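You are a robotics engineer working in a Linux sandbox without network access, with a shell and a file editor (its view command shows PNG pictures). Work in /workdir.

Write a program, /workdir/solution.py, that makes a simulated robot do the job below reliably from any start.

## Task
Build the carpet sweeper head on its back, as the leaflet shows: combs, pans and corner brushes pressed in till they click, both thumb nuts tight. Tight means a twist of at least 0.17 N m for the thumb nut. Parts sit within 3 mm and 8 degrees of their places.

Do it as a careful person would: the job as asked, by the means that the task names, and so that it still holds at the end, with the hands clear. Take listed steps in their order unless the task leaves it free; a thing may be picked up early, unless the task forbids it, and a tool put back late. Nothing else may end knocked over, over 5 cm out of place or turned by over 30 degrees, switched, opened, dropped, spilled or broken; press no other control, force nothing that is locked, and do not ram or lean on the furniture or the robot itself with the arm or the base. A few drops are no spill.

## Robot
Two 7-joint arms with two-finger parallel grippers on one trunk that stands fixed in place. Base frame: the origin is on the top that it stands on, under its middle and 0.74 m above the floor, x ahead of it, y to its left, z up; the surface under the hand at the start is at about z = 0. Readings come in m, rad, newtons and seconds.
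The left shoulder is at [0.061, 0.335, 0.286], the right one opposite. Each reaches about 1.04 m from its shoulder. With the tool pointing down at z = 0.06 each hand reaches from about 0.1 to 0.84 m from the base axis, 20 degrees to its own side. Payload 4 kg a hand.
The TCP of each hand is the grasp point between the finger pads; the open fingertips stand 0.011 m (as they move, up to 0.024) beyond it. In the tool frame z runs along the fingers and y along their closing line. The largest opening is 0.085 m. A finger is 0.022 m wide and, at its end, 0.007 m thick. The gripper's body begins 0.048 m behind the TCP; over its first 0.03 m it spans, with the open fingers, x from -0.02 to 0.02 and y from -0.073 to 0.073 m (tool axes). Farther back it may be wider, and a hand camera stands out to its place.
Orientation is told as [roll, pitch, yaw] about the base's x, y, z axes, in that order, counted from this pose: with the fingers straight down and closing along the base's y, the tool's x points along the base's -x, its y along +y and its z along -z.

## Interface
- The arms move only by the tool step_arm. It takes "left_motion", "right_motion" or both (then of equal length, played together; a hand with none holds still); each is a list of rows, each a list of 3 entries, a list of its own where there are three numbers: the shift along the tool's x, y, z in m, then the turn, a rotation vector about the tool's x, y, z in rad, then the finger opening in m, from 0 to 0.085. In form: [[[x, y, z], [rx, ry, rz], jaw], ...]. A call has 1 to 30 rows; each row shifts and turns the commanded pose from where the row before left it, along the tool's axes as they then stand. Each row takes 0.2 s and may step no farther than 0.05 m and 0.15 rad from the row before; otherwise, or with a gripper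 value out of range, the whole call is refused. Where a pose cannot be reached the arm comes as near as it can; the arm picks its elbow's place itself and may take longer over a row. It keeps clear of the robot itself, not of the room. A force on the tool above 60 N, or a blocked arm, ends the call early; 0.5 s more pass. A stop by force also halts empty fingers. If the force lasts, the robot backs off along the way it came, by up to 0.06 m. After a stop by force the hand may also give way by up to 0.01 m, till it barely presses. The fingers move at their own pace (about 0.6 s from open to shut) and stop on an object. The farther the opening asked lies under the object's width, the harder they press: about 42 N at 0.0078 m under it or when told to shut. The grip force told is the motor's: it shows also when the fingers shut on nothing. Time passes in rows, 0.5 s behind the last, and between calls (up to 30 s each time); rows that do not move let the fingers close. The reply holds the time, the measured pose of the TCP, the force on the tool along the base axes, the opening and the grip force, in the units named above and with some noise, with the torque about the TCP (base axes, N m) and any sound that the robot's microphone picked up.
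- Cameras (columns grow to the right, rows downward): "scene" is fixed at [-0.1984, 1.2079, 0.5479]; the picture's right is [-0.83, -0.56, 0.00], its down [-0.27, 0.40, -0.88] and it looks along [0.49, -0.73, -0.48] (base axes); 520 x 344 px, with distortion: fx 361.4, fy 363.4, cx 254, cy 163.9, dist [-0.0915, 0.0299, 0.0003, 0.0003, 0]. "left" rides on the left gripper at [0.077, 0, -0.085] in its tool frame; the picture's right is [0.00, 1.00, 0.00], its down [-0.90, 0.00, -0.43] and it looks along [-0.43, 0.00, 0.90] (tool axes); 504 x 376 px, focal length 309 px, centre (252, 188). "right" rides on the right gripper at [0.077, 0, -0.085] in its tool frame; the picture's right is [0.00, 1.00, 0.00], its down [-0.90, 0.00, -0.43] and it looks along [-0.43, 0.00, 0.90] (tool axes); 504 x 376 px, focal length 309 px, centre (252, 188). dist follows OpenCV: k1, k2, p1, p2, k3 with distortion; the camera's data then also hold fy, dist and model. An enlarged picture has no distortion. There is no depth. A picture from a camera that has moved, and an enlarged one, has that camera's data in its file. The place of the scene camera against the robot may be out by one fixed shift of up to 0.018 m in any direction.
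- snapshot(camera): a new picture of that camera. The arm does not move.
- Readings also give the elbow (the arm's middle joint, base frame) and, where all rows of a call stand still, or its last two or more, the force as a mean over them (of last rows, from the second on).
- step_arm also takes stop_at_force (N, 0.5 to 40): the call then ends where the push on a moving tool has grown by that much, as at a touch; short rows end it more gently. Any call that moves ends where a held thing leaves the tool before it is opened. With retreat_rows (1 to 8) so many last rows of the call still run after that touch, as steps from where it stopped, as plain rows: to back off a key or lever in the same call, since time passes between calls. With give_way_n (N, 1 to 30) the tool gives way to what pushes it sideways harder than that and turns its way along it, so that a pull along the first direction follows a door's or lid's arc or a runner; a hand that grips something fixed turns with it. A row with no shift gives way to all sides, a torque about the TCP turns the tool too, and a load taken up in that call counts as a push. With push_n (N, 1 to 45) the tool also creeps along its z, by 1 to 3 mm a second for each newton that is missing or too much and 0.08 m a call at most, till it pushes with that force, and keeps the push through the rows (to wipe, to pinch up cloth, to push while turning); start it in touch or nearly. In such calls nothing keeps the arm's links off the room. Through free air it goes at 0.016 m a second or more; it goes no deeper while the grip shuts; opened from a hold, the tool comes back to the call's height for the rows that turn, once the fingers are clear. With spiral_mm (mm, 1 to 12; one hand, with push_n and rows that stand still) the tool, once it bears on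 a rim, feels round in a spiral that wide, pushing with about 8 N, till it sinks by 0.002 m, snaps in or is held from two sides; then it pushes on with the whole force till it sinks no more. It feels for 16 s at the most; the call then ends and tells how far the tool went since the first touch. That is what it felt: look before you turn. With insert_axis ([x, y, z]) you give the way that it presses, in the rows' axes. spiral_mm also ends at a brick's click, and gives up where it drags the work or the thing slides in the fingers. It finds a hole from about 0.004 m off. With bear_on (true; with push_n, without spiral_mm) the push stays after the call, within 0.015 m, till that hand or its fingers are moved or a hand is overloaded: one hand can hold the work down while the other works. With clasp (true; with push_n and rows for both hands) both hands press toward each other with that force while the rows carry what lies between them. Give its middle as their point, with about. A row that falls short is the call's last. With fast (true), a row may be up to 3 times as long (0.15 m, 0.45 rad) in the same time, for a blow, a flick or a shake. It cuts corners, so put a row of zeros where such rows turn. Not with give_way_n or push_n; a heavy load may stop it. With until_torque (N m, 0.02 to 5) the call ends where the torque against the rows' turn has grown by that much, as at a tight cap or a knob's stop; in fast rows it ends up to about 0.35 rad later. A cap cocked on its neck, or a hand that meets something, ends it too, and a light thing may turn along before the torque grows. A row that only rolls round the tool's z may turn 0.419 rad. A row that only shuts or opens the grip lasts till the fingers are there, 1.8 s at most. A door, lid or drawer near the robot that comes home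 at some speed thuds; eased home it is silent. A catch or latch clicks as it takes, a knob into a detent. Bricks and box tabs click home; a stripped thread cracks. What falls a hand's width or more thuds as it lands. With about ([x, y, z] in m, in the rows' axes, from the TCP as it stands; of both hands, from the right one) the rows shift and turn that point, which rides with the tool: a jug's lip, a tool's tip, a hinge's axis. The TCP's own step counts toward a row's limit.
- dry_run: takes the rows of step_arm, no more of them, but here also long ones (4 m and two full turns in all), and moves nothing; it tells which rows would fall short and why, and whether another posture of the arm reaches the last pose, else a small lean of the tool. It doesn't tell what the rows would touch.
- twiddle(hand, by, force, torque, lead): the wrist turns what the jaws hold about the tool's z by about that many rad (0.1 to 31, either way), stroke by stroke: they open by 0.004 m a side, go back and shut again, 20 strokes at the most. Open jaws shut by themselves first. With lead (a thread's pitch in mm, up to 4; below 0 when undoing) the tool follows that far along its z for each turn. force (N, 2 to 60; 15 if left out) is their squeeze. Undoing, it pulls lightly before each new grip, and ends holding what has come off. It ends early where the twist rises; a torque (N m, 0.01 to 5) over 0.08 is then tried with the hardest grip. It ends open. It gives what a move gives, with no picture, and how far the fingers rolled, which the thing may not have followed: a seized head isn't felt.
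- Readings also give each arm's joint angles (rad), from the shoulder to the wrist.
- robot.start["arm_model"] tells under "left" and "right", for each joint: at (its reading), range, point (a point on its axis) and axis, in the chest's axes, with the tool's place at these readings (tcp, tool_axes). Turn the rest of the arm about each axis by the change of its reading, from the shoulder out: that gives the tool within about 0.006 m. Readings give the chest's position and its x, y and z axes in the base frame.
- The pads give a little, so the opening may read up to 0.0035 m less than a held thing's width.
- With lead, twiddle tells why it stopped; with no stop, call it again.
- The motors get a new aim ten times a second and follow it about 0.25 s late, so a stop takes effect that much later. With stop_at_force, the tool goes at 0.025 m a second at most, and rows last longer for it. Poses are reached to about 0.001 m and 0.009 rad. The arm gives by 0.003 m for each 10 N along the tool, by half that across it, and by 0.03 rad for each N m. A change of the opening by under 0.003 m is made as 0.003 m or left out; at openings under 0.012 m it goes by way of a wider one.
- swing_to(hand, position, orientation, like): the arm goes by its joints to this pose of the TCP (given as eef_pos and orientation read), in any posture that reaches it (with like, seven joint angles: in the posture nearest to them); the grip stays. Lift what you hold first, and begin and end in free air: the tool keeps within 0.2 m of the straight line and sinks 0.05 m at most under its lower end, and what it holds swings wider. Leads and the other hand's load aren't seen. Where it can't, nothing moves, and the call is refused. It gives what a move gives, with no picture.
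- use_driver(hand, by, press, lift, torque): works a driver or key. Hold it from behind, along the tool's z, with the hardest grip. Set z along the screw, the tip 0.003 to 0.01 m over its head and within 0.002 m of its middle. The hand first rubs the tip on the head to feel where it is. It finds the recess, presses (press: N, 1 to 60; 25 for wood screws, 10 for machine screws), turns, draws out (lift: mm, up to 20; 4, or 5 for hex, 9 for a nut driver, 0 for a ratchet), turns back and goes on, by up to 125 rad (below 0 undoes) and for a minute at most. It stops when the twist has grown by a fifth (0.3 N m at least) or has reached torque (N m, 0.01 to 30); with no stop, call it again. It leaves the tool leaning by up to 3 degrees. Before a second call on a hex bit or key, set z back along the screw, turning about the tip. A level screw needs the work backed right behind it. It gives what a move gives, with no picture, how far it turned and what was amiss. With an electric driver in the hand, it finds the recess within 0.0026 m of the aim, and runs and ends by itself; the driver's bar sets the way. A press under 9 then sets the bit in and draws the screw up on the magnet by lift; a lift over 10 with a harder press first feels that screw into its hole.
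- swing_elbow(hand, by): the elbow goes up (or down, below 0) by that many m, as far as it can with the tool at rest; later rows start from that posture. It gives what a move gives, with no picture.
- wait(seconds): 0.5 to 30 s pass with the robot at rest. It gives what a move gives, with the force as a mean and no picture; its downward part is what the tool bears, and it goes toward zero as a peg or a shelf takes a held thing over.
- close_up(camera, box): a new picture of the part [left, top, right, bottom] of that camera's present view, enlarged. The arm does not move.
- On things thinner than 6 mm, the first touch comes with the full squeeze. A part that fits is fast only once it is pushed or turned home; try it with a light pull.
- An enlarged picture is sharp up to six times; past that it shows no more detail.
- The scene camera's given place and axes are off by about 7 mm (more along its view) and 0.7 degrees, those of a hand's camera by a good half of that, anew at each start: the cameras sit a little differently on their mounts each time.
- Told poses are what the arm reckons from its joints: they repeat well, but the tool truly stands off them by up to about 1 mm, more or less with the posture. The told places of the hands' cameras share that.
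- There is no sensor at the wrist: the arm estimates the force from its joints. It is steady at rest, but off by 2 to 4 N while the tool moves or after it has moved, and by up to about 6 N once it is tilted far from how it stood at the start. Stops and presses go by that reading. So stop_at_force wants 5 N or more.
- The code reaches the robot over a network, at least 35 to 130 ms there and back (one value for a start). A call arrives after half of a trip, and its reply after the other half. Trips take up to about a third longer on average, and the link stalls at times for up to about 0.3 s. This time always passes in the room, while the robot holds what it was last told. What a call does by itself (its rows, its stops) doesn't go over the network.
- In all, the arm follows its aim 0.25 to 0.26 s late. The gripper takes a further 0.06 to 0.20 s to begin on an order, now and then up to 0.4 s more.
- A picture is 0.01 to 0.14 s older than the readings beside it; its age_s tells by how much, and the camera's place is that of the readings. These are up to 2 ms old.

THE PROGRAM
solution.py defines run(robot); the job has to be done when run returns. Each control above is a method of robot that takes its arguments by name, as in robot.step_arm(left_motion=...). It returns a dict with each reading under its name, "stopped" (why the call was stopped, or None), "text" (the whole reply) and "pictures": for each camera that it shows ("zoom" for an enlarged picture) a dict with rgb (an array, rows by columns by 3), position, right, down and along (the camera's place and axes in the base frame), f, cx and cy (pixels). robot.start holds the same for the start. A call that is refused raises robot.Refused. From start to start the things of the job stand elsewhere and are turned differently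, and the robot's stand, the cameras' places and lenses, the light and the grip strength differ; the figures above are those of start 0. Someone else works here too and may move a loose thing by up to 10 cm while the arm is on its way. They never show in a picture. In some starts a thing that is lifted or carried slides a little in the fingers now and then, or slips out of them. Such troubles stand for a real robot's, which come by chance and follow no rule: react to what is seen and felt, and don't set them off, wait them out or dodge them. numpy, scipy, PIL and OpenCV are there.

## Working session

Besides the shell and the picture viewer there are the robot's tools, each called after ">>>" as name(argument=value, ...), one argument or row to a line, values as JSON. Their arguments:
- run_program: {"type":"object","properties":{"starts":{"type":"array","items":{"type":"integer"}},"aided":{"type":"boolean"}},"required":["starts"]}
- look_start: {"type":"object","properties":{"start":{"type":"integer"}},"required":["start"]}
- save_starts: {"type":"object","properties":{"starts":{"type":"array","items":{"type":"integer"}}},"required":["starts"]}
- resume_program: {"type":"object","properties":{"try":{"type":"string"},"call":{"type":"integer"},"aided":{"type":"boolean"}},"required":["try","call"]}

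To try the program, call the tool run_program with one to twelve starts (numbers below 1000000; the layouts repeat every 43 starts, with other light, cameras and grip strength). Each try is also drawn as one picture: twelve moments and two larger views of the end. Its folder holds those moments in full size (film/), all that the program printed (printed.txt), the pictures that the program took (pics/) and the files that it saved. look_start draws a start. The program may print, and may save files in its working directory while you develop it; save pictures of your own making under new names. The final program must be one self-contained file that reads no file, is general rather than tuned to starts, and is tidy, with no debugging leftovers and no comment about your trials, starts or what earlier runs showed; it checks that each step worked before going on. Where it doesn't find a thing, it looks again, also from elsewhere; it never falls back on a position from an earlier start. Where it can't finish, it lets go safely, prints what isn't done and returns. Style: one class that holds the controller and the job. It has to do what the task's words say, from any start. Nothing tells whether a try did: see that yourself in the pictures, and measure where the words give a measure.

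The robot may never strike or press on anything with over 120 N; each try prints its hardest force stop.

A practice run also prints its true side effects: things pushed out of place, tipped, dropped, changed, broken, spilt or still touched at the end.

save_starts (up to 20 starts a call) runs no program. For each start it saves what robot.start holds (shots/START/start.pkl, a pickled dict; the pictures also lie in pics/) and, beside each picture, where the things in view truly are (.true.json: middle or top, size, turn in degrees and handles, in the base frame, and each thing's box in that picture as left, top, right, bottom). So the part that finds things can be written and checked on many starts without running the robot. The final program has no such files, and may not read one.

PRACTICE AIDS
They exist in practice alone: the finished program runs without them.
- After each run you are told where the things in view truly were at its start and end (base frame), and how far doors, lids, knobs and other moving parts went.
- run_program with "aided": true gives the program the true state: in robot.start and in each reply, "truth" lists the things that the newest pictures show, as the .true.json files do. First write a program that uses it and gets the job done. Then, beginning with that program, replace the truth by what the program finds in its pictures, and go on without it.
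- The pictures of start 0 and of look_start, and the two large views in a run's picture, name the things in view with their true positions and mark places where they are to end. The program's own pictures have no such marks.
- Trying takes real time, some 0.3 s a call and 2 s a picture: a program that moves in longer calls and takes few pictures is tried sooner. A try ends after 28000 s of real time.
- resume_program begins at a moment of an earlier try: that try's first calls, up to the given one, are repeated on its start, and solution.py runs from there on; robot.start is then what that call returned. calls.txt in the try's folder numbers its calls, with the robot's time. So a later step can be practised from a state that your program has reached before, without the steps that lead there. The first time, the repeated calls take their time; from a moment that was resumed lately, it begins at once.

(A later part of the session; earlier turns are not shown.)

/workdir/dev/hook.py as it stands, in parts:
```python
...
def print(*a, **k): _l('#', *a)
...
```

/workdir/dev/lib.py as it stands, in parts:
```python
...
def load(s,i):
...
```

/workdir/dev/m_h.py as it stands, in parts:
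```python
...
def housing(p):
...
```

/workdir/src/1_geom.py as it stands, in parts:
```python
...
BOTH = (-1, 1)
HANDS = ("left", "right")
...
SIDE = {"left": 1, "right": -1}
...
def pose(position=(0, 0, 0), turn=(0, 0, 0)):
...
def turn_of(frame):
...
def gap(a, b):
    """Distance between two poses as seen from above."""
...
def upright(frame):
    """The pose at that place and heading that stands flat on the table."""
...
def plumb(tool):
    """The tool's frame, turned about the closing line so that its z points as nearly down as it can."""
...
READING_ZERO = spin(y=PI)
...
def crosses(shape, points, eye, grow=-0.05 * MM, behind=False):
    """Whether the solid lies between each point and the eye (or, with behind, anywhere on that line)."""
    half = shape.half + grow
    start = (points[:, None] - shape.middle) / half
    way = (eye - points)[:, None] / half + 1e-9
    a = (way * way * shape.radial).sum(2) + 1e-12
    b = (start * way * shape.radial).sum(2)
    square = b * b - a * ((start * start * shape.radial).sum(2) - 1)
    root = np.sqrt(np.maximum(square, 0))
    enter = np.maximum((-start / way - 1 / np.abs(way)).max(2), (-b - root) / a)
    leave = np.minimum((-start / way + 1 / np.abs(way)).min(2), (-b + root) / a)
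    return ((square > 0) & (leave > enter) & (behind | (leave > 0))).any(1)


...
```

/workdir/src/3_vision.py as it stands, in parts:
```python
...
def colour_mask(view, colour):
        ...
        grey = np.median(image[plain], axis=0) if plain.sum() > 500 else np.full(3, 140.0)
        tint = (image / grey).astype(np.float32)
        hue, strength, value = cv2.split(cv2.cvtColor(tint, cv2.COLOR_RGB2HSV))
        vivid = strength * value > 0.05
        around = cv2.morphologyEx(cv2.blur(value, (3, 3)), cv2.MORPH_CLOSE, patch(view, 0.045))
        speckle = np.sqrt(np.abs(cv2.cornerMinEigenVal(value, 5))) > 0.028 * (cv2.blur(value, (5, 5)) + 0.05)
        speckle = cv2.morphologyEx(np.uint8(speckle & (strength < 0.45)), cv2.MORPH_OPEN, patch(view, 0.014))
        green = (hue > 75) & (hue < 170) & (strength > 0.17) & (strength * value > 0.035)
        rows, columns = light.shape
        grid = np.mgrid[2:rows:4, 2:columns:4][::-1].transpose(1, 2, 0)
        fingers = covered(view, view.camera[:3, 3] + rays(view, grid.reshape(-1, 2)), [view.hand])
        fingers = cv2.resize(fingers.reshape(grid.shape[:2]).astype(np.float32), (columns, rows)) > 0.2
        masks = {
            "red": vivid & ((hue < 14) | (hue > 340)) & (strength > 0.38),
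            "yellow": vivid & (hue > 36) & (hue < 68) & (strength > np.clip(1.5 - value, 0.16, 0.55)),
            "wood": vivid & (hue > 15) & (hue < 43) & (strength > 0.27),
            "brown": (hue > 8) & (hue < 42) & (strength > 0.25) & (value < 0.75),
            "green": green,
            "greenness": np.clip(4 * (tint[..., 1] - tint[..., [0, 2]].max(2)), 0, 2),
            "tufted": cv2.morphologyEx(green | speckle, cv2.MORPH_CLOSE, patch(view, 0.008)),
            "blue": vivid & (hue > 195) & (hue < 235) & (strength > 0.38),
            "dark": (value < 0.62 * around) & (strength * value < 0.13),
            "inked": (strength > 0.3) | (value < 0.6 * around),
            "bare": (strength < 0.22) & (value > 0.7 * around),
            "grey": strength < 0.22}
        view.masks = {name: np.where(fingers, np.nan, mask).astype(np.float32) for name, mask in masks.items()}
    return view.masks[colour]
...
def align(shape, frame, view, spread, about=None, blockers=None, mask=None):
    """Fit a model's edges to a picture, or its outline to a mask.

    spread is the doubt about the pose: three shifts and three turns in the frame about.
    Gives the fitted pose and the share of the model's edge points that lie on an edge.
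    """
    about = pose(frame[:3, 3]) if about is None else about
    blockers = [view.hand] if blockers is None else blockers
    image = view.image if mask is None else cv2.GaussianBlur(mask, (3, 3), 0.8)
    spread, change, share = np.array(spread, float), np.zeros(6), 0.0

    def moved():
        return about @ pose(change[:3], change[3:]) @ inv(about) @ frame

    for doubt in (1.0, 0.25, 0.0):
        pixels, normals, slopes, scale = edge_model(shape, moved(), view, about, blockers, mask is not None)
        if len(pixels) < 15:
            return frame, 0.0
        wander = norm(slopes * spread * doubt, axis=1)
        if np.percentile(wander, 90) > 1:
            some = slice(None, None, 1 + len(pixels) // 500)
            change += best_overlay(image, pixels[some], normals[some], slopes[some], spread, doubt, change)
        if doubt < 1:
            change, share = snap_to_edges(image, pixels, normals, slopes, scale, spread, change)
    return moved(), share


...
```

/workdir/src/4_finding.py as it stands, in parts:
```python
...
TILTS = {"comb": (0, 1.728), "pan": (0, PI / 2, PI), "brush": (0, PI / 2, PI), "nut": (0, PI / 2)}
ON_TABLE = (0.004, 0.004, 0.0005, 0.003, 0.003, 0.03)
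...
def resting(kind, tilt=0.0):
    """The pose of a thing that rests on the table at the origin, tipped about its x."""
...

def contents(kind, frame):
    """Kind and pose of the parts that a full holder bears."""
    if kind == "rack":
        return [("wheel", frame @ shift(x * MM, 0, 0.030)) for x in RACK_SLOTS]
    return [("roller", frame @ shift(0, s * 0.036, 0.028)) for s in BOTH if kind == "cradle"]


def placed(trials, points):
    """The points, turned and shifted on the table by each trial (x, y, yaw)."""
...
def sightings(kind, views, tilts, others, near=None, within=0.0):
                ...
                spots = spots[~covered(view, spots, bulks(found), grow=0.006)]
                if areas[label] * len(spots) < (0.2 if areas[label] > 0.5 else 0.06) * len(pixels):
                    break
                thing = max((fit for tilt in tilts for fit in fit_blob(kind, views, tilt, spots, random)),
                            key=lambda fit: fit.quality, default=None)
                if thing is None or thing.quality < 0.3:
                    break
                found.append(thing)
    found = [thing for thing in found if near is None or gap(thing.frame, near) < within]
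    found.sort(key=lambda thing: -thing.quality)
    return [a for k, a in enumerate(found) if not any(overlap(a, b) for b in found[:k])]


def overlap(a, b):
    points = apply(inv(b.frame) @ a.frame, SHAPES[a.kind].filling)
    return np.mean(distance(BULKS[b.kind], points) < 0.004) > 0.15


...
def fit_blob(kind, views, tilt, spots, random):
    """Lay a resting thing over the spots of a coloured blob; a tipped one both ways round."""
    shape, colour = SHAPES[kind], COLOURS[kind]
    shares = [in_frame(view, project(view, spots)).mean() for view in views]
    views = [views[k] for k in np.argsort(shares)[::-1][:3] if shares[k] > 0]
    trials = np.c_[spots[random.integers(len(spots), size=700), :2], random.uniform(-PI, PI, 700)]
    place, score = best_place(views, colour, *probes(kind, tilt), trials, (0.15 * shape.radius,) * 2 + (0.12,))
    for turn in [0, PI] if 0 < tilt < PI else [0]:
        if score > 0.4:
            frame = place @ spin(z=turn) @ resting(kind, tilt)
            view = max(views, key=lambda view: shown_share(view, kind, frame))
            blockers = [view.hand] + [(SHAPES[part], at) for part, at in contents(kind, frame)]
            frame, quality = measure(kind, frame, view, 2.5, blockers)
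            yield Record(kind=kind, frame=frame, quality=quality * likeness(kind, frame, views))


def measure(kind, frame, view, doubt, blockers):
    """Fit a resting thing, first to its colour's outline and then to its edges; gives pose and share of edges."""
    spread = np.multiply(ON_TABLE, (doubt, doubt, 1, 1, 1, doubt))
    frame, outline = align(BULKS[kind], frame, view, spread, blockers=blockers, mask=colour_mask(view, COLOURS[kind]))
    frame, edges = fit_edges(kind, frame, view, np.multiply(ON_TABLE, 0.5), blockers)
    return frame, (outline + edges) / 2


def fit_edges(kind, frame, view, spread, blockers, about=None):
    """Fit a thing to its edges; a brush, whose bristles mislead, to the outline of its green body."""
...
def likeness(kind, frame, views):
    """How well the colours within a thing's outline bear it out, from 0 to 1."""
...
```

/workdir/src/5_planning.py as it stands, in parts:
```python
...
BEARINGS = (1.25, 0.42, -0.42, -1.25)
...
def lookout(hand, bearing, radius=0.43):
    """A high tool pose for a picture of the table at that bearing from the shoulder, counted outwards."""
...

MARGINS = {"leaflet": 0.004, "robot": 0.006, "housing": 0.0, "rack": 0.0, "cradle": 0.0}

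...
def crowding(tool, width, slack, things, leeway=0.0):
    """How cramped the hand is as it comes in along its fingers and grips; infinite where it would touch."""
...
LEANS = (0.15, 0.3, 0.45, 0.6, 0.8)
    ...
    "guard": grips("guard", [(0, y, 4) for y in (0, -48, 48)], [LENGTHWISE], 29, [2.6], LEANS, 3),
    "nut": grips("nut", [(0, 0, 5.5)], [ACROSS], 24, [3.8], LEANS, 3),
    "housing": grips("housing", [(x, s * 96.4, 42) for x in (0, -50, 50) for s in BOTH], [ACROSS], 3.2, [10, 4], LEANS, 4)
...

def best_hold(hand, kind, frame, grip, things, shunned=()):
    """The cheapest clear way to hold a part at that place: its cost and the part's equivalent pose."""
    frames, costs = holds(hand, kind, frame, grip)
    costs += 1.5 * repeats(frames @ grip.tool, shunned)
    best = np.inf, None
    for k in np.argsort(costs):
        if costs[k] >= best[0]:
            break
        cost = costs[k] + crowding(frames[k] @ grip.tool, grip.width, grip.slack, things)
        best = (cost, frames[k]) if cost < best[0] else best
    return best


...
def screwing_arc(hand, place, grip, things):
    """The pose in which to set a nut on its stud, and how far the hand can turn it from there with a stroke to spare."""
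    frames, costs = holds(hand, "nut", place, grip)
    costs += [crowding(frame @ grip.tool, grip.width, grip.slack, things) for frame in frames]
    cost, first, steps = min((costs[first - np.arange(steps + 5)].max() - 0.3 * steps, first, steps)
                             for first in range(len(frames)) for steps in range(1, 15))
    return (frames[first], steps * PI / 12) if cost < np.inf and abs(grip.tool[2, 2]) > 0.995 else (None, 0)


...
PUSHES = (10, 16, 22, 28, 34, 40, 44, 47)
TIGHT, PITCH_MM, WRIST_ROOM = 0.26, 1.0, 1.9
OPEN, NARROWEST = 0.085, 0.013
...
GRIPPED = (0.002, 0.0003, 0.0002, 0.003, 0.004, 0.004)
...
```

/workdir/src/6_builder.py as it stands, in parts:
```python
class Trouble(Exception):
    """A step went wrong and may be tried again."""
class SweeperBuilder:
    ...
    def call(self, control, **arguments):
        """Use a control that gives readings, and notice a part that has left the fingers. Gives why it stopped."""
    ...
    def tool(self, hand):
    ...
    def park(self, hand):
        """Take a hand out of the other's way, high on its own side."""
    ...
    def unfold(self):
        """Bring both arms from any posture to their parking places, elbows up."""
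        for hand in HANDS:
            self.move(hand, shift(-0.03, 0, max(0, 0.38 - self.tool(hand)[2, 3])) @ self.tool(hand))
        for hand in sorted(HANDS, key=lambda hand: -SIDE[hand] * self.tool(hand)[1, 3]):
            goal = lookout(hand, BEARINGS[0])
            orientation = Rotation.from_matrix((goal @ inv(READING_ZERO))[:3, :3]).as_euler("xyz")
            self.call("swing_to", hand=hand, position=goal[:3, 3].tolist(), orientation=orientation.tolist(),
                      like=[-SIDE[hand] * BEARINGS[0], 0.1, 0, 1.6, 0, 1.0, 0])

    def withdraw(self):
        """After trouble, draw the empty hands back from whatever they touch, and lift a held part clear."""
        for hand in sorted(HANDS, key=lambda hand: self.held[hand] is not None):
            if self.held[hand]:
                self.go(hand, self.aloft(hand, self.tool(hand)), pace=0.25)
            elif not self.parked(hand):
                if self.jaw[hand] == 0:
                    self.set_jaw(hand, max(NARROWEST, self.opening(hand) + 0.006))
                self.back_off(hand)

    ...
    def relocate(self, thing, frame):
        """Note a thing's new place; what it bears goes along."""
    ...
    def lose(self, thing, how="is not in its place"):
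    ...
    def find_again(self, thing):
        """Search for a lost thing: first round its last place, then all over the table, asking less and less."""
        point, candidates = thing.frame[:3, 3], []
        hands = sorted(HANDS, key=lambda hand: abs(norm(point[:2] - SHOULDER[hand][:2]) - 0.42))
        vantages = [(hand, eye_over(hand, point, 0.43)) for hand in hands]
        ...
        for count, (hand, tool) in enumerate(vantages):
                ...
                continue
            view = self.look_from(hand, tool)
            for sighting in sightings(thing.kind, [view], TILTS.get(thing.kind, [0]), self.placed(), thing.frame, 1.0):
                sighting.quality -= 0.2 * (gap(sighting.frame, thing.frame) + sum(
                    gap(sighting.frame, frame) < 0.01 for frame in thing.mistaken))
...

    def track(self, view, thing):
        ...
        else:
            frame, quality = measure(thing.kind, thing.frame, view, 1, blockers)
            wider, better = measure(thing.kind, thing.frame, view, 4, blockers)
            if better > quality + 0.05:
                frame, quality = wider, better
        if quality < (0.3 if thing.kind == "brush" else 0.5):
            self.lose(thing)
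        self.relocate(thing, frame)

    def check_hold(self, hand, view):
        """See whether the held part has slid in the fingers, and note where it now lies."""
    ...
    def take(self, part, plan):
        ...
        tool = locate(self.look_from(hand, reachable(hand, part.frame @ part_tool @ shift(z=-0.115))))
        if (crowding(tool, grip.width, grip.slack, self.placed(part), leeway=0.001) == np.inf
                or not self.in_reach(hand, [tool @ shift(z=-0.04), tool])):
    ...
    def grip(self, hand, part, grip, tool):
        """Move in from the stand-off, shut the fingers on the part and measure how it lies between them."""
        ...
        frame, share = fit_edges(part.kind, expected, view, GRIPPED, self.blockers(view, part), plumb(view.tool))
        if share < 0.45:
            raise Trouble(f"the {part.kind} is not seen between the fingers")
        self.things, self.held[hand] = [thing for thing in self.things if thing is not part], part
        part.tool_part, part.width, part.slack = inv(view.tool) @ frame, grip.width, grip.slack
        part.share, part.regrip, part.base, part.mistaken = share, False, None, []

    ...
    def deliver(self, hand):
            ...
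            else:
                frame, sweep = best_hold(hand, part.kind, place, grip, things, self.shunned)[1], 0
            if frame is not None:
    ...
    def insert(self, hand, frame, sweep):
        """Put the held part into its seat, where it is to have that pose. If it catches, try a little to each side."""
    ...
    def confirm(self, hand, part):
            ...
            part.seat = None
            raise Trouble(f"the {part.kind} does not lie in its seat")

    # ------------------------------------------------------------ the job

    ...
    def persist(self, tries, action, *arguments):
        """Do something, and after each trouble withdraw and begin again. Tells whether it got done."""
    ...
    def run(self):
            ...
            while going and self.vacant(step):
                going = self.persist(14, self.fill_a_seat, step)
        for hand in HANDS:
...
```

```bash
cd /workdir; python3 dev/brief.py 015_start35 432 450; echo; python3 dev/brief.py 015_start38 138 150; echo ...; python3 dev/brief.py 015_start38 366 380; echo; python3 dev/brief.py 015_start7 445 458; echo; grep -n "o0\.\|o1\.[0-9] g" runs/015_start1/log.txt | head -5; tail -5 runs/015_start1/log.txt; cat runs/015_start1/printed.txt | tail -30
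```

```text
c432 t624 l insert/confirm/back_off n3 [305.1 209.5 161.2] F [0.3, -0.1, -0.5] o85.1 g0
c433 view 75 insert/confirm
   fit housing mask q0.91 [-0.4 -0.1 0.3] [-0.1 -0.2 0. ]
   fit housing q0.88 [-0. 0.2 -0. ] [0.1 0. 0.1]
   fit housing mask q0.91 [-0.4 -0.2 0.3] [-0.1 -0.2 0. ]
   fit housing q0.88 [-0. 0.2 -0. ] [ 0. -0. 0.1]
   fit roller q0.72 [-0.4 -0.3 0.5] [-0. -0.3 -0. ]
c435 t632 l take/travel n30 [235.7 533.2 164.1] F [0.4, -1.9, 0.0] o85.1 g0
c436 t634 l take/travel n4 [206.4 555.7 160.7] F [0.3, -1.3, 0.4] o85.1 g0
c437 view 76 take
   fit cradle mask q0.94 [-0.7 0.2 -0.1] [ 0.2 -0. -0. ]
   fit cradle q0.94 [-0. 0.2 0.2] [-0. -0. 0.]
   fit cradle mask q0.94 [-0.7 0.2 -0.1] [ 0.2 -0. -0. ]
   fit cradle q0.94 [-0.1 0.2 0.2] [-0. -0. 0.]
   fit roller q0.85 [-0.5 -0.6 -0.8] [-0. 0.8 0. ]
c439 t636 l take/stand_off n5 [214.4 534.2 89.3] F [0.56, -1.62, -0.95] o21.1 g0
c440 view 77 take
   fit cradle mask q0.92 [-0.5 0.4 0.1] [ 0.1 0. -0.1]
   fit cradle q0.98 [ 0.2 -0. -0. ] [-0. 0. 0.1]
   fit cradle mask q0.94 [-0.5 0.4 0.1] [ 0.1 0. -0.1]
   fit cradle q0.98 [ 0.2 -0. 0. ] [-0. 0. 0.1]
   fit roller q0.75 [ 0. -0. -0.3] [-0. -0.3 -0.1]
c441 t637 l take/grip/settle n2 [213.9 535.2 88.6] F [0.1, -1.7, -0.9] o21.1 g0
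c442 t639 l take/grip/feel n9 [217. 523.4 50.8] F [0.4, -0.4, -0.3] o21.1 g0
c443 t641 l take/grip/set_jaw n2 [216.8 523.3 50.8] F [0.15, -0.56, -0.09] o16.6 g42
c444 view 78 take/grip
   fit roller q0.63 [ 0.2 -0. -0.3] [ 0. 0.2 -0.1]
c445 t642 l n4 [216.6 523. 80. ] F [0.6, -2.7, -1.1] o16.6 g42
c447 t643 l insert/travel n30 [231.8 510.9 125.2] F [1.2, -0.9, 0.8] o0.0 g32 row 4: the held thing left the tool
# Trouble: the roller slipped out of the left hand.
c448 t645 l withdraw/set_jaw n2 [231.9 511. 125.2] F [1.3, -0.95, 0.81] o12.9 g0
c449 t646 l withdraw/back_off n5 [230. 523.6 168.8] F [1.1, -1.4, -0.7] o12.9 g0

c138 t200 l take/grip/settle n2 [491.6 859.2 43.7] F [0.3, -0.4, 0.9] o14.0 g0
c139 t201 l take/grip/set_jaw n2 [491.6 859.1 43.6] F [0.25, -0.41, 0.95] o5.9 g39
c140 view 26 take/grip
   fit pan q0.86 [-0.1 -0. -0.2] [-0. 0.1 0.1]
c141 t203 l n4 [491.7 859.5 73.9] F [0.4, 0.8, -1.6] o5.9 g40
c143 t206 l insert/travel n13 [225.1 483.3 125.4] F [0.5, 1.8, -0.5] o5.9 g40
c144 view 27 insert/take_aim
   fit pan q0.74 [0.1 0.1 2.6] [ 0. 0.6 -0.1]
   fit housing mask q0.80 [-1.7 -0.3 0.3] [-0.1 0.2 0. ]
   fit housing q0.89 [0.1 0.2 0.1] [-0. -0. -0.1]
   fit housing mask q0.76 [-1.8 -0.3 0.3] [-0.1 0.2 0. ]
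   fit housing q0.89 [0.1 0.2 0.1] [-0. -0. -0.]
c146 t208 l insert n4 [225.2 482.5 95.3] F [0.7, 1.7, 0.1] o5.9 g40
c147 view 28 insert/take_aim
   fit pan q0.72 [ 0. 0. -0.1] [ 0. -0.1 -0. ]
   fit pan q0.71 [-0. 0.1 -0.1] [ 0.1 -0. -0. ]
   fit housing mask q0.00 [ 0. 0. -0.] [-0. -0. 0.]
   fit housing q0.89 [ 0.2 -0.2 -0.2] [ 0. -0.1 -0.1]
   fit housing mask q0.00 [ 0. 0. -0.] [-0. -0. 0.]
   fit housing q0.89 [ 0.2 -0.2 -0.2] [ 0. -0.1 -0.1]
# Trouble: the housing is not in its place.
c148 t210 l withdraw n3 [225.5 483.3 129.9] F [0.7, 0.4, -0.9] o5.9 g40
c150 t214 l find_again/travel n14 [234.7 613.9 320.1] F [1.4, -0.9, -0.1] o5.9 g39
...
c366 view 80 find_again
c368 t597 r find_again/park/travel n30 [ 582.3 -453.4 417.1] F [0.8, -1.7, -0.6] o85.1 g0
c369 t601 r find_again/park/travel n17 [ 183.5 -705.9 417.7] F [1.4, -1.1, -0.9] o85.1 g0
c371 t602 l find_again/travel n3 [185.5 707.6 421.2] F [0.0, -1.3, 1.4] o5.9 g39
c372 view 81 find_again
c374 t606 l find_again/travel n14 [422.8 490.9 418.7] F [1.4, 1.9, 0.3] o5.9 g40
c375 view 82 find_again
c377 t608 l find_again/travel n14 [454.8 300.9 420.6] F [1.0, 2.3, 1.8] o0.0 g32 heard: thud | row 9: the held thing left the tool
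# Trouble: the pan slipped out of the left hand.
c378 t610 l withdraw/set_jaw n2 [454.9 300.8 420.6] F [1.61, 0.49, 2.16] o12.8 g0
c379 t611 l withdraw/back_off n5 [435.1 301.7 460.4] F [2.7, -0.1, 1.5] o12.8 g0

c445 t654 l take/travel n30 [403.3 -22.5 248.1] F [0.5, 0.5, 1.0] o85.1 g0
c446 t656 l take/travel n7 [327. -94.5 140. ] F [-0.9, 0.4, 0.6] o85.1 g0
c447 view 79 take
   fit guard mask q0.53 [-1.2 -0.4 0.2] [ 0.1 -0. -0.1]
   fit guard q0.95 [-0.1 0.3 -0.1] [-0. 0. 0.1]
   fit guard mask q0.51 [-1.2 -0.3 0.2] [ 0.1 -0. -0.1]
   fit guard q0.95 [-0.1 0.2 -0.1] [-0. 0. 0.1]
c449 t658 l take/stand_off n5 [325.7 -83.5 66.1] F [-0.57, 1.27, 0.23] o35.2 g0
c450 view 80 take
   fit guard mask q0.50 [ 0.2 -0.2 0.1] [ 0. -0. 0.]
   fit guard q0.92 [-0.1 0.1 0.1] [-0. 0. -0.]
   fit guard mask q0.50 [ 0.2 -0.2 0. ] [ 0. -0. 0.]
   fit guard q0.90 [-0.1 0.1 0.1] [ 0. 0. -0.]
c451 t661 l take/grip/feel n9 [325.1 -77.6 26.4] F [0.1, 0.1, 1.4] o35.2 g0
c452 t662 l take/grip/set_jaw n2 [325. -77.7 26.4] F [0.1, 0.18, 1.65] o28.8 g59
c453 view 81 take/grip
   fit guard q0.96 [ 0.3 -0. -0.1] [-0. 0.1 -0.1]
c454 t664 l n4 [325.5 -77.9 57.4] F [-0.1, -0.2, -0.2] o28.8 g60
c456 t666 l insert/travel n20 [390.4 125.3 107.4] F [-0.3, 1.1, 0.4] o0.0 g44 row 9: the held thing left the tool
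# Trouble: the guard slipped out of the left hand.
c457 t668 l withdraw/set_jaw n2 [390.4 125.3 107.5] F [0.32, 0.38, -0.2] o12.9 g0
c458 t669 l withdraw/back_off n5 [393.8 120.3 152.2] F [0.5, 0.9, -0.7] o12.9 g0

c977 t1584 l clear_hand/let_go/back_off n5 [ 253.6 -246.9  107.4] F [-3.9, 2.3, 1.1] o14.1 g0 
c979 t1591 l clear_hand/park/travel n30 [463.4 550.7 420.5] F [-1.7, 0.2, -0.4] o84.9 g0 
c980 t1594 l clear_hand/park/travel n10 [185.  706.8 419.7] F [-0.9, 0.3, -0.8] o84.9 g0 
# Not done: 1 x pan, 4 x wheel, 2 x roller, 2 x guard, 2 x nut, 4 x brush.
END 1517 cpu 78
# Trouble: swing_to was refused: it found no way there; nothing moved.
# Trouble: the housing was not found.
# Trouble: the housing was not found.
# Trouble: the housing was not found.
# Trouble: the housing was not found.
# Not done: 1 x pan, 4 x wheel, 2 x roller, 2 x guard, 2 x nut, 4 x brush.
 real 1517
```

```bash
cd /workdir; python3 dev/show.py 015_start35 4 0.8 76-83
```

```text
(no output)
```

View /workdir/v/a.png

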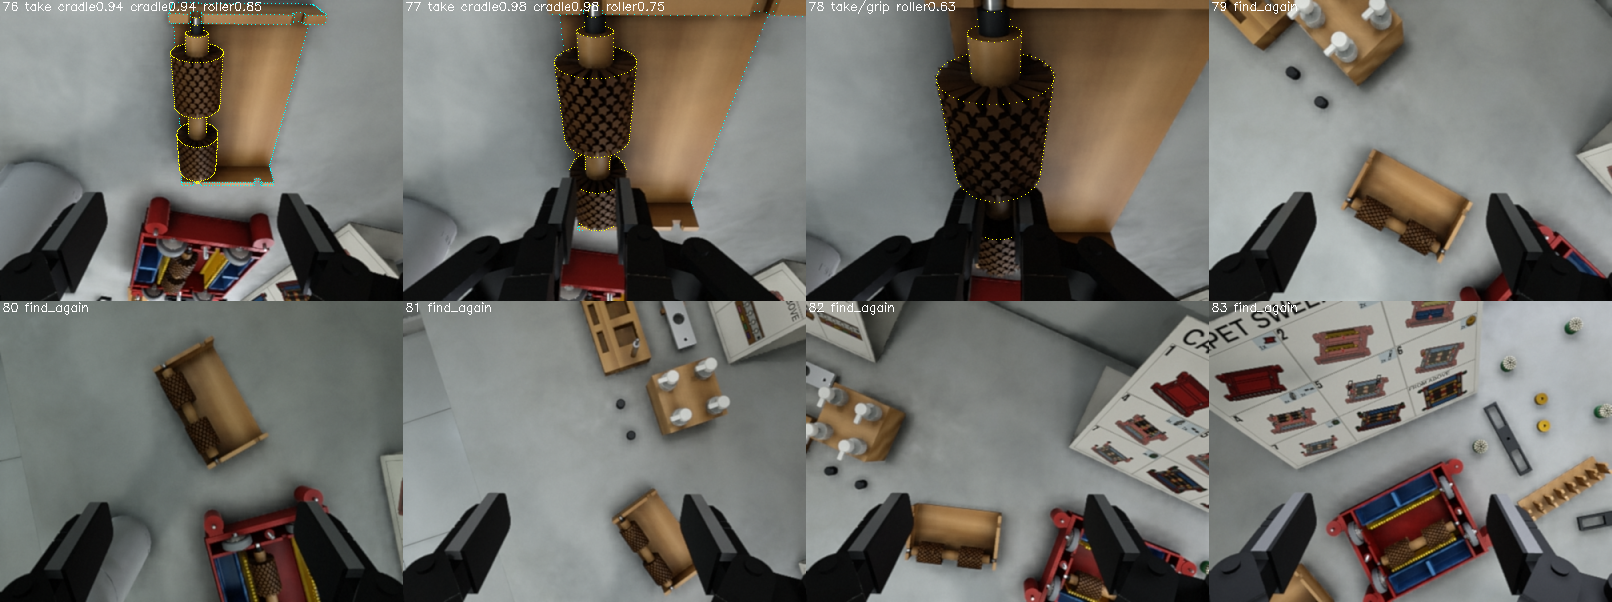

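```bash
cd /workdir; cat > /tmp/a.py <<'E'
exec(open('/workdir/dev/lib.py').read())
import pickle
last=None; lb=None
for i in range(9,125):
    m,f=pickle.load(open(f'runs/015_start7/v{i:03}.pkl','rb'))
    H=[F for k,F in m['things'] if k=='housing']
    B=np.array([F[:2,3]*1e3 for k,F in m['things'] if k=='brush']).round(0)
    if H:
        s=(np.round(H[0][:2,3]*1e3/3),round(np.degrees(turn_of(H[0])[2])))
        if str(s)!=last: print(i,m['call'],m['who'],H[0][:3,3]*1e3,round(np.degrees(turn_of(H[0])[2]),1)); last=str(s)
    if str(B)!=lb: print('   brushes',i,B.tolist()); lb=str(B)
print([ (t['name'],t['centre']) for t in load('015_start7',6).meta['truth'] if 'corner' in t['name']])
E
OMP_NUM_THREADS=1 python3 /tmp/a.py; python3 dev/brief.py 015_start7 500 680 "twiddle|tighten|thread|lower|Trouble" | cut -c1-330
```

```text
9 34 take [265.04 275.5   -0.15] -93.3
   brushes 9 [[438.0, -94.0], [83.0, 83.0], [134.0, -216.0], [265.0, 276.0]]
13 47 insert/take_aim [266.17 275.01   0.1 ] -93.4
36 213 insert/take_aim [264.97 274.79   0.02] -93.4
37 233 take [266.63 274.81   0.07] -93.3
92 505 make_room [291.57 276.6    0.  ] -93.3
110 604 insert/take_aim [276.77 284.92   0.67] -103.4
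   brushes 112 [[438.0, -94.0], [83.0, 83.0], [134.0, -216.0], [436.0, -95.0]]
   brushes 113 [[438.0, -94.0], [83.0, 83.0], [133.0, -215.0], [436.0, -95.0]]
   brushes 114 [[438.0, -94.0], [83.0, 83.0], [133.0, -216.0], [436.0, -95.0]]
   brushes 115 [[438.0, -94.0], [83.0, 83.0], [436.0, -95.0]]
116 639 insert/take_aim [282.06 284.59   0.49] -108.0
   brushes 117 [[438.0, -94.0], [83.0, 83.0], [436.0, -95.0], [400.0, 388.0]]
   brushes 118 [[438.0, -94.0], [84.0, 84.0], [436.0, -95.0], [400.0, 388.0]]
   brushes 119 [[438.0, -94.0], [85.0, 84.0], [436.0, -95.0], [400.0, 388.0]]
   brushes 120 [[438.0, -94.0], [436.0, -95.0], [400.0, 388.0]]
   brushes 121 [[438.0, -94.0], [436.0, -95.0], [401.0, 388.0]]
122 679 insert/take_aim [285.48 287.48   1.08] -109.2
   brushes 122 [[438.0, -94.0], [436.0, -95.0], [406.0, 388.0]]
123 698 find_again [282.41 284.15   1.22] -107.8
   brushes 123 [[438.0, -94.0], [436.0, -95.0], [400.0, 388.0], [317.0, 131.0]]
[('corner brush', [0.082, 0.084, 0.01])]
c527 t793 l _lw/lower/touch_down n3 [296.1 376.9 90.7] F [-0.27, 1.07, -0.22] o24.4 g60
c528 t794 l lower/touch_down/feel n9 [296. 376.5 84.5] F [1.0, -0.2, 1.0] o24.4 g60 row 6: TOUCH
c529 t796 l lower/touch_down/bear n4 [296. 376.5 84.5] F [0.55, -0.1, 4.22] o24.4 g60
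c530 t797 l _lw/lower/start_thread n4 [296.2 376.7 84.3] F [-0.29, 1.94, 3.45] o23.2 g60
# lower nut True [0.3 0.1 5.4]
c531 t861 l insert/tighten n0 [297.1 378.2 79.6] F [-0.33, 0.99, 0.42] o35.2 g0 fingers rolled: 17.977 | strokes: 6
c532 t933 l insert/tighten n0 [298.2 380.4 78.4] F [-0.78, 0.92, 0.0] o35.2 g0 fingers rolled: 16.581 | strokes: 6
c533 t970 l insert/tighten n0 [298.9 381.2 78.4] F [-0.79, 1.5, 1.01] o35.2 g0 fingers rolled: 4.154 | strokes: 4 | stopped: the twist at the wrist rose to the torque asked for
# Trouble: the nut is not in its place.
c605 t1082 r _lw/lower/settle n2 [254.6 187.6 89. ] F [0.1, 0.3, 0.0] o24.8 g60
c606 t1083 r _lw/lower/settle n2 [254.6 187.5 90.1] F [-0.6, -0.2, 0.3] o24.8 g59
c607 t1084 r _lw/lower/settle n2 [254.6 187.4 90. ] F [-0.5, -0.6, 0.2] o24.8 g60
c608 t1086 r _lw/lower/touch_down n3 [254.6 187.4 89.9] F [-0.5, -0.55, 0.2] o24.8 g60
c609 t1088 r lower/touch_down/feel n9 [254.8 187.4 81.9] F [-0.2, 2.3, 1.5] o24.4 g60 row 7: TOUCH
c610 t1089 r lower/touch_down/bear n4 [254.8 187.5 81.9] F [1.38, 0.94, 3.33] o24.4 g59
c611 t1094 r _lw/lower/start_thread n22 [253.8 187.8 81.8] F [-1.62, 0.16, 4.19] o24.4 g60
# lower nut True [-0.6 0.7 4. ]
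c612 t1156 r insert/tighten n0 [253.8 188.1 80.2] F [0.11, -0.48, 0.77] o37.3 g0 fingers rolled: 14.835 | strokes: 6
c613 t1226 r insert/tighten n0 [252.3 188.6 79.4] F [0.7, -0.16, 0.46] o35.2 g0 fingers rolled: 15.708 | strokes: 6
c614 t1262 r insert/tighten n0 [251.1 189. 79.7] F [0.75, 0.0, 0.4] o35.2 g0 fingers rolled: 4.049 | strokes: 4 | stopped: the twist at the wrist rose to the torque asked for
c640 t1319 l _lw/lower/touch_down n3 [399.9 387.8 85.4] F [-0.16, 0.93, 1.0] o28.1 g59
c641 t1322 l lower/touch_down/feel n10 [400.3 387.5 72.7] F [0.5, 0.4, 0.7] o28.1 g60 row 10: TOUCH
c642 t1324 l lower/touch_down/bear n4 [400.4 387.6 72.6] F [0.07, 0.37, 2.66] o28.1 g60
c643 t1325 l lower/press/bear n4 [400.5 387.7 72.5] F [-0.83, 0.41, 12.17] o28.1 g60
c644 t1326 l lower/press/bear n4 [400.6 387.9 72.4] F [-1.47, 0.21, 15.21] o28.1 g60
c645 t1328 l lower/press/bear n4 [400.2 387.7 71.6] F [-2.72, 0.73, 22.03] o28.1 g60 heard: snap
c646 t1329 l lower/press/bear n4 [400.2 387.7 71.6] F [-4.29, 1.72, 29.77] o28.1 g60
c647 t1331 l lower/press/bear n4 [399.7 387.6 71.6] F [3.59, 2.27, 2.92] o28.1 g60
# lower brush True [-0.1 -0.2 -0.3]
c671 t1376 r _lw/lower/settle n2 [314.6 137.2 87.3] F [1.2, -0.2, 0.7] o27.6 g60
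c672 t1376 r _lw/lower/settle n2 [314.7 137.1 87.3] F [1.3, -1.2, 1.5] o27.6 g60
c673 t1378 r _lw/lower/settle n2 [314.8 136.7 87.3] F [1.5, -0.7, 0.6] o27.6 g60
c674 t1379 r _lw/lower/settle n2 [314.9 136.9 87.5] F [0.2, -0.1, 1.1] o27.6 g59
c675 t1380 r _lw/lower/touch_down n3 [315. 136.8 87.4] F [0.2, -0.05, 1.05] o27.6 g60
c676 t1381 r lower/touch_down/feel n10 [315.2 137.2 83.6] F [0.6, -0.5, 4.1] o27.6 g60 row 5: TOUCH
c677 t1383 r lower/touch_down/bear n4 [315.2 137.3 83.6] F [0.61, -0.42, 3.81] o27.6 g60
# lower brush False [ 0.3 0.4 10.5]
c680 t1386 r _lw/lower/settle n2 [314.8 134.1 87.6] F [1.0, 0.2, 0.7] o27.6 g59
```

```bash
cd /workdir; python3 dev/brief.py 015_start1 322 331; python3 dev/brief.py 015_start2 505 512; sed -n '326,331p' runs/015_start1/calls.txt | cut -c1-400; python3 dev/brief.py 015_start1 1 6; grep -c . runs/015_start5/log.txt; tail -3 runs/015_start5/log.txt
```

```text
c322 view 61 insert/take_aim
   fit pan q0.89 [ 0.1 -0. 0. ] [-0.1 -0.7 0.1]
   fit housing mask q0.88 [ 0.5 -0.9 0. ] [-0.2 -0. 0. ]
   fit housing q0.93 [-0.2 -0.2 0.2] [ 0.1 0. -0. ]
   fit housing mask q0.88 [ 0.5 -0.9 0. ] [-0.2 -0. 0. ]
   fit housing q0.94 [-0.2 -0.2 0.2] [ 0.1 0. -0. ]
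c324 t506 l insert n4 [195.3 158.4 93.6] F [-1.7, 1.7, -0.1] o6.0 g45
c325 view 62 insert/take_aim
   fit pan q0.90 [ 0.1 -0. 0. ] [-0.1 -0.8 0.1]
   fit housing mask q0.00 [ 0. -0. 0.] [ 0. -0. -0.]
   fit housing q0.91 [0.2 0.2 0.1] [0. 0. 0.]
   fit housing mask q0.00 [ 0. -0. 0.] [ 0. -0. -0.]
   fit housing q0.91 [0.2 0.2 0.1] [0. 0. 0.]
# Trouble: the housing is not in its place.
c326 t507 l withdraw n3 [195.3 158.6 126.9] F [-2.6, -0.7, -1.0] o6.0 g45
c327 t509 l unfold n6 [165. 157.5 380.1] F [-1.4, -0.8, -1.9] o6.0 g45
c328 t510 r unfold n1 [ 154.7 -706.5 419.7] F [0.8, 1.0, 1.2] o84.9 g0
c329 t515 r unfold n0 [ 186.1 -706.4 420.6] F [-0.2, 0.8, 1.3] o84.9 g0
# Trouble: swing_to was refused: it found no way there; nothing moved.
c330 t516 l withdraw n1 [165.1 157.5 380.1] F [-1.61, -0.64, -1.54] o6.0 g46
c505 t872 l withdraw n5 [599.8 -6.2 110.5] F [1.3, -0.1, -1.4] o24.8 g41
# Trouble: the nut can't be passed to the other hand.
c506 t875 l withdraw n1 [599.8 -6.4 110.3] F [1.2, -0.3, -0.9] o24.8 g41
# Trouble: the nut can't be passed to the other hand.
c507 t879 l withdraw n1 [599.8 -6.4 111.2] F [1.2, 0.3, -0.6] o24.8 g41
# Trouble: the nut can't be passed to the other hand.
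c508 t883 l withdraw n1 [599.7 -6.4 111.1] F [1.24, 0.26, -0.58] o24.8 g42
c509 t886 l unfold n6 [575.6 -5.8 323.3] F [-0.2, 0.5, -2.3] o24.8 g41 left hand out of reach, approached as far as the arm can: row 5 (row 5: joint 3, 6 at its end (1 is at the shoulder); short by 0.012 m and 0.0 rad)
c510 t887 r unfold n1 [ 154.7 -706.2 421. ] F [-0.8, -0.4, 0.5] o85.2 g0
c511 t891 r unfold n0 [ 185.6 -707. 420.7] F [-2.7, 0.1, 0.7] o85.2 g0
# Trouble: swing_to was refused: it found no way there; nothing moved.
c512 t892 l withdraw n1 [568. 0.6 323.6] F [-0.1, -0.3, -1.2] o24.8 g41
# Trouble: the nut can't be passed to the other hand.
326 507.4 s step_arm
327 509.1 s step_arm
328 510.0 s step_arm
329 515.4 s swing_to
330 516.2 s step_arm
331 516.2 s dry_run
c1 t1 l survey/unfold n3 [408.1 140.1 380.9] F [0.4, 1.9, 1.5] o85.2 g0
c2 t2 r survey/unfold n3 [ 398.7 -165.3 380.2] F [-1.7, 0.3, -0.1] o85.2 g0
c3 t13 r survey/unfold n0 [ 185.4 -706.7 420.8] F [0.9, 0.9, 1.6] o85.2 g0
c4 t21 l survey/unfold n0 [185.4 707.2 420.4] F [1.6, 0.3, 1.9] o85.2 g0
c6 t22 l survey/travel n3 [184.7 706.8 420.6] F [1.1, 0.7, 1.4] o85.2 g0
982
c654 t1375 r clear_hand/park/travel n19 [ 184.1 -705.5  423.7] F [-0.1, -1.2, -1.9] o85.0 g0 
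# The sweeper head is built.
END 1579 cpu 80
```

```bash
cd /workdir; cat > /tmp/e.py <<'E'
import sys; sys.path.insert(0,'/workdir/dev'); from ed import sub
sub(1, "return ((square > 0) & (leave > enter) & (behind | (leave > 0))).any(1)",
       "return ((square > 0) & (leave > enter) & (behind | (leave > 0) & (enter < 1))).any(1)")
sub(3, "    Gives the fitted pose and the share of the model's edge points that lie on an edge.\n",
       "    Gives the fitted pose and the share of the model's edge points that lie on an edge (NaN if too few show).\n",
       "return frame, 0.0", "return frame, np.nan",
       '''        rows, columns = light.shape\n''', '''        excess_green = np.maximum(tint[..., 1] - tint[..., [0, 2]].max(2), 0)\n        rows, columns = light.shape\n''',
       '''np.clip(4 * (tint[..., 1] - tint[..., [0, 2]].max(2)), 0, 2)''', '''1.5 * excess_green / (cv2.dilate(excess_green, np.ones((25, 25))) + 0.06)''')
sub(4, "quality=quality * likeness(kind, frame, views))", "quality=np.nan_to_num(quality) * likeness(kind, frame, views))",
       "    return frame, (outline + edges) / 2\n", "    return frame, edges if np.isnan(outline) else (outline + edges) / 2\n",
       "    found = [thing for thing in found if near is None or gap(thing.frame, near) < within]\n",
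       "    found = [thing for thing in found if near is None or gap(thing.frame, near) < within]\n    found = [thing for thing in found if not any(overlap(thing, other, -0.002) for other in others)]\n",
       "def overlap(a, b):", "def overlap(a, b, grow=0.004):", "points) < 0.004) > 0.15", "points) < grow) > 0.15",
       "def contents(kind, frame):", '''def levelled(kind, frame):
    """The resting pose nearest to that pose."""
    rest = max((resting(kind, s * tilt) for tilt in TILTS.get(kind, [0]) for s in BOTH), key=lambda rest: rest[2, :3] @ frame[2, :3])
    return upright(frame @ inv(rest)) @ rest


def contents(kind, frame):''')
sub(5, "24, [3.8], LEANS, 3)", "24, [3.1], LEANS, 3)",
       "def best_hold(hand, kind, frame, grip, things, shunned=()):", "def best_hold(hand, kind, frame, grip, things, shunned=(), leeway=0.0):",
       "cost = costs[k] + crowding(frames[k] @ grip.tool, grip.width, grip.slack, things)\n        best", "cost = costs[k] + crowding(frames[k] @ grip.tool, grip.width, grip.slack, things, leeway)\n        best",
       "crowding(frame @ grip.tool, grip.width, grip.slack, things) for frame", "crowding(frame @ grip.tool, grip.width, grip.slack, things, LEEWAY) for frame",
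       'MARGINS = {', 'LEEWAY = 0.001\nMARGINS = {',
       "TIGHT, PITCH_MM, WRIST_ROOM = 0.26,", "TIGHT, PITCH_MM, WRIST_ROOM = 0.23,")
sub(6, ('''        for hand in sorted(HANDS, key=lambda hand: -SIDE''', "    def withdraw"),
'''        for hand in sorted(HANDS, key=lambda hand: -SIDE[hand] * self.tool(hand)[1, 3]):
            if any(self.persist(1, self.swing, hand, bearing) for bearing in BEARINGS):
                self.park(hand)

    def swing(self, hand, bearing):
        goal = lookout(hand, bearing)
        orientation = Rotation.from_matrix((goal @ inv(READING_ZERO))[:3, :3]).as_euler("xyz")
        self.call("swing_to", hand=hand, position=goal[:3, 3].tolist(), orientation=orientation.tolist(),
                  like=[-SIDE[hand] * bearing, 0.1, 0, 1.6, 0, 1.0, 0])

''',
 "gap(sighting.frame, thing.frame) + sum(", "gap(sighting.frame, thing.frame) + any(",
 ('''            frame, quality = measure(thing.kind, thing.frame, view, 1, blockers)''', "            if better"),
 '''            rest = levelled(thing.kind, thing.frame)
            frame, quality = measure(thing.kind, rest, view, 1, blockers)
            wider, better = measure(thing.kind, rest, view, 4, blockers)
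''',
 "            self.lose(thing)\n        self.relocate(thing, frame)\n", "            self.lose(thing)\n        self.relocate(thing, frame)\n        thing.mistaken = []\n",
 "if share < 0.45:\n            raise Trouble(f\"the {part.kind} is not seen between", "if share < 0.25:\n            raise Trouble(f\"the {part.kind} is not seen between",
 "part.share, part.regrip, part.base, part.mistaken = share, False, None, []", "part.share, part.regrip, part.base = np.nan_to_num(share, nan=0.7), False, None",
 "self.placed(part), leeway=0.001)", "self.placed(part), LEEWAY)",
 "best_hold(hand, part.kind, place, grip, things, self.shunned)[1], 0", "best_hold(hand, part.kind, place, grip, things, self.shunned, LEEWAY)[1], 0",
 '''does not lie in its seat")\n''', '''does not lie in its seat")\n        part.frame = self.housing.frame @ part.seat.place\n''',
 "self.persist(14, self.fill_a_seat, step)", "self.persist(7, self.fill_a_seat, step)")
E
python3 /tmp/e.py; cat dev/t_brush.py; cat dev/layouts.py
```

```text
exec(open('/workdir/dev/lib.py').read())
ims=[]
def crop(v,F,h=60,k=1.6,shape=None):
    c=project(v,F[:3,3]); x0=int(np.clip(c[0]-h,0,504-2*h)); y0=int(np.clip(c[1]-h,0,376-2*h))
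    im=cv2.resize(np.clip((v.rgb[y0:y0+2*h,x0:x0+2*h,::-1]/255.)**.7*290,0,255).astype('u1'),None,fx=k,fy=k,interpolation=cv2.INTER_CUBIC)
    for p in np.round((edge_model(shape,F,v,F,[v.hand],True)[0]-[x0,y0]+.5)*k-.5).astype(int):
        if (p>=0).all() and (p<len(im)-1).all(): im[p[1]:p[1]+2,p[0]:p[0]+2]=(255,0,255)
    return np.hstack([im,cv2.cvtColor(cv2.resize((np.nan_to_num(colour_mask(v,'green'),nan=.3)[y0:y0+2*h,x0:x0+2*h]*255).astype('u1'),im.shape[:2]),cv2.COLOR_GRAY2BGR)])
for s in (1,4,5,16,20):
    d=rundir(f'011_start{s}'); n=len(glob.glob(d+'/v*.pkl'))
    for i in range(60,n+1):
        m,fits=pickle.load(open(f'{d}/v{i:03}.pkl','rb'))
        if not any(f[0]=='brush' for f in fits): continue
        v=load(f'011_start{s}',i); h=[h for h in HANDS if v.held[h]]
        if m['who'].startswith('pick'):
            b=min([t for t in v.things if t.kind=='brush'],key=lambda t:gap(t.frame,[f for f in fits if f[0]=='brush'][0][1]))
            F,q=measure('brush',b.frame,v,1,[v.hand]); old=[f for f in fits if f[0]=='brush'][0][1]
            print(s,i,'pick',(F-old)[:3,3]*1e3,round(q,2),'like',round(likeness('brush',F,[v]),2)); G,q2=fit_edges('brush',b.frame,v,ON_TABLE,[v.hand]); print('        direct',(G-F)[:3,3]*1e3,round(q2,2)); corr=(old,G); F=G; first=True
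        elif h and first:
            first=False; tp=v.held[h[0]].tool_part; F0=v.tool@tp
            A=pose(F0[:3,3])@pose(turn=(0,0,np.arctan2(v.tool[1,1],v.tool[0,1])-PI/2))
            F,q=fit_edges('brush',F0,v,(.002,.0003,.0003,.004,.004,.004),[v.hand],about=A)
            print('     hand lean',round(float(np.arccos(-v.tool[2,2])),2),(inv(A)@F)[:3,3]*1e3,round(q,2),'table corr in same axes',end=' ')
            vv=load(f'011_start{s}',i-1); B=pose(turn=(0,0,np.arctan2(vv.tool[1,1],vv.tool[0,1])-PI/2)); print((corr[1]-corr[0])[:3,3]@B[:3,:3]*1e3)
        else: continue
        if s in (1,4,16): ims.append(crop(v,F,shape=SHAPES['brush']))
mont(ims,4)
exec(open('/workdir/dev/lib.py').read())
import json
KIND={'sweeper housing':'housing','brush comb':'comb','dust pan':'pan','wheel guard':'guard','thumb nut':'nut','corner brush':'brush','sweeper wheel':'wheel','brush roller':'roller'}
def tframe(t):
    k=KIND[t['name']]; c=np.array(t['centre']); yaw=np.radians(t['yaw'])
    if k=='comb' and t['tilt']>45: return pose((c[0],c[1],0),(0,0,yaw))@resting('comb',1.728)
    z=c[2] if k in('wheel','roller') else c[2]-t['size'][2]/2
    return pose((c[0],c[1],0 if abs(z)<.0012 else z),(0,0,yaw))
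def layout(s):
    tr={}
    for f in glob.glob(f'/workdir/shots/{s}/pics/*.true.json'):
        tr.update({(t['name'],tuple(t['centre'])):t for t in json.load(open(f))['things'] if t['name'] in KIND})
    T=[Record(kind=KIND[t['name']],frame=tframe(t)) for t in tr.values()]
    for k,h,n in(('wheel','rack',4),('roller','cradle',2)):
        P=[t.frame for t in T if t.kind==k]
        if len(P)==n: F=P[0].copy(); F[:3,3]=np.mean([p[:3,3] for p in P],0)*[1,1,0]; T.append(Record(kind=h,frame=F))
    return T+[Record(kind='robot',frame=np.eye(4))]
```

```bash
cd /workdir; cat > /tmp/a.py <<'E'
exec(open('/workdir/dev/lib.py').read())
for run in ('015_start5','015_start7'):
  for i in range(90,124):
    try: m,f=pickle.load(open(f'runs/{run}/v{i:03}.pkl','rb'))
    except: break
    f=[x for x in f if x[0]=='brush']
    if not f: continue
    v=load(run,i); F=f[0][1]
    held='grip' in m['who'] or 'aim' in m['who']
    G,q=fit_edges('brush',F,v,GRIPPED if held else np.multiply(ON_TABLE,.5),[v.hand],plumb(v.tool) if held else None)
    print(run,i,m['who'],round(f[0][2],2),'->',round(q,2),(G-F)[:3,3]*1e3)
E
OMP_NUM_THREADS=1 python3 /tmp/a.py
```

```text
015_start5 91 take 0.82 -> 0.82 [-0.04 -0.04  0.05]
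015_start5 92 take 0.9 -> 0.89 [-0.04 -0.05  0.06]
015_start5 93 take/grip 0.48 -> 0.55 [ 0.02 -0.05 -0.01]
015_start5 94 insert/take_aim 0.6 -> 0.52 [-0.04 -0.02 -0.01]
015_start5 95 insert/take_aim 0.6 -> 0.6 [-0.01  0.   -0.01]
015_start5 96 take 0.81 -> 0.81 [-0.01 -0.05  0.03]
015_start5 97 take 0.93 -> 0.94 [-0.01 -0.05  0.05]
015_start5 98 take/grip 0.6 -> 0.6 [ 0.03 -0.02 -0.01]
015_start5 99 insert/take_aim 0.6 -> 0.6 [-0.04  0.01 -0.  ]
015_start5 100 insert/take_aim 0.6 -> 0.6 [ 0.01 -0.01 -0.01]
015_start5 101 take 0.79 -> 0.77 [-0.1   0.01  0.04]
015_start5 102 take 0.91 -> 0.91 [-0.07 -0.03  0.06]
015_start5 103 take/grip 0.31 -> 0.43 [ 0.01 -0.03 -0.01]
015_start5 104 take 0.81 -> 0.82 [-0.05 -0.05  0.03]
015_start5 105 take 0.91 -> 0.92 [ 0.   -0.02  0.02]
015_start5 106 take/grip 0.51 -> 0.49 [-0.01 -0.02 -0.01]
015_start5 107 insert/take_aim 0.51 -> 0.48 [ 0.    0.01 -0.  ]
015_start5 108 insert/take_aim 0.49 -> 0.44 [-0.03  0.03 -0.01]
015_start5 109 take 0.78 -> 0.78 [ 0.01 -0.01  0.02]
015_start5 110 take 0.92 -> 0.92 [-0.   -0.01  0.01]
015_start5 111 take/grip 0.65 -> 0.65 [ 0.03 -0.01 -0.01]
015_start5 112 insert/take_aim 0.69 -> 0.69 [ 0.05  0.01 -0.  ]
015_start5 113 insert/take_aim 0.6 -> 0.66 [-0.02 -0.01 -0.02]
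015_start7 112 take 0.81 -> 0.8 [-0.    0.01  0.03]
015_start7 113 take 0.93 -> 0.93 [ 0.   -0.01  0.  ]
015_start7 114 take/grip 0.64 -> 0.52 [-0.   -0.01 -0.01]
015_start7 115 insert/take_aim 0.57 -> 0.57 [-0.16  0.13 -0.02]
015_start7 116 insert/take_aim 0.58 -> 0.65 [-0.03  0.03 -0.01]
015_start7 117 take 0.93 -> 0.93 [0.01 0.01 0.01]
015_start7 118 take 0.95 -> 0.95 [-0.01 -0.   -0.04]
015_start7 119 take/grip 0.45 -> 0.55 [ 0.01  0.01 -0.01]
015_start7 120 insert/take_aim 0.6 -> 0.61 [-0.03 -0.03 -0.01]
015_start7 121 insert/take_aim 0.56 -> 0.49 [-0.07 -0.15 -0.02]
015_start7 122 insert/take_aim 0.62 -> 0.61 [ 0.01 -0.05 -0.02]
```

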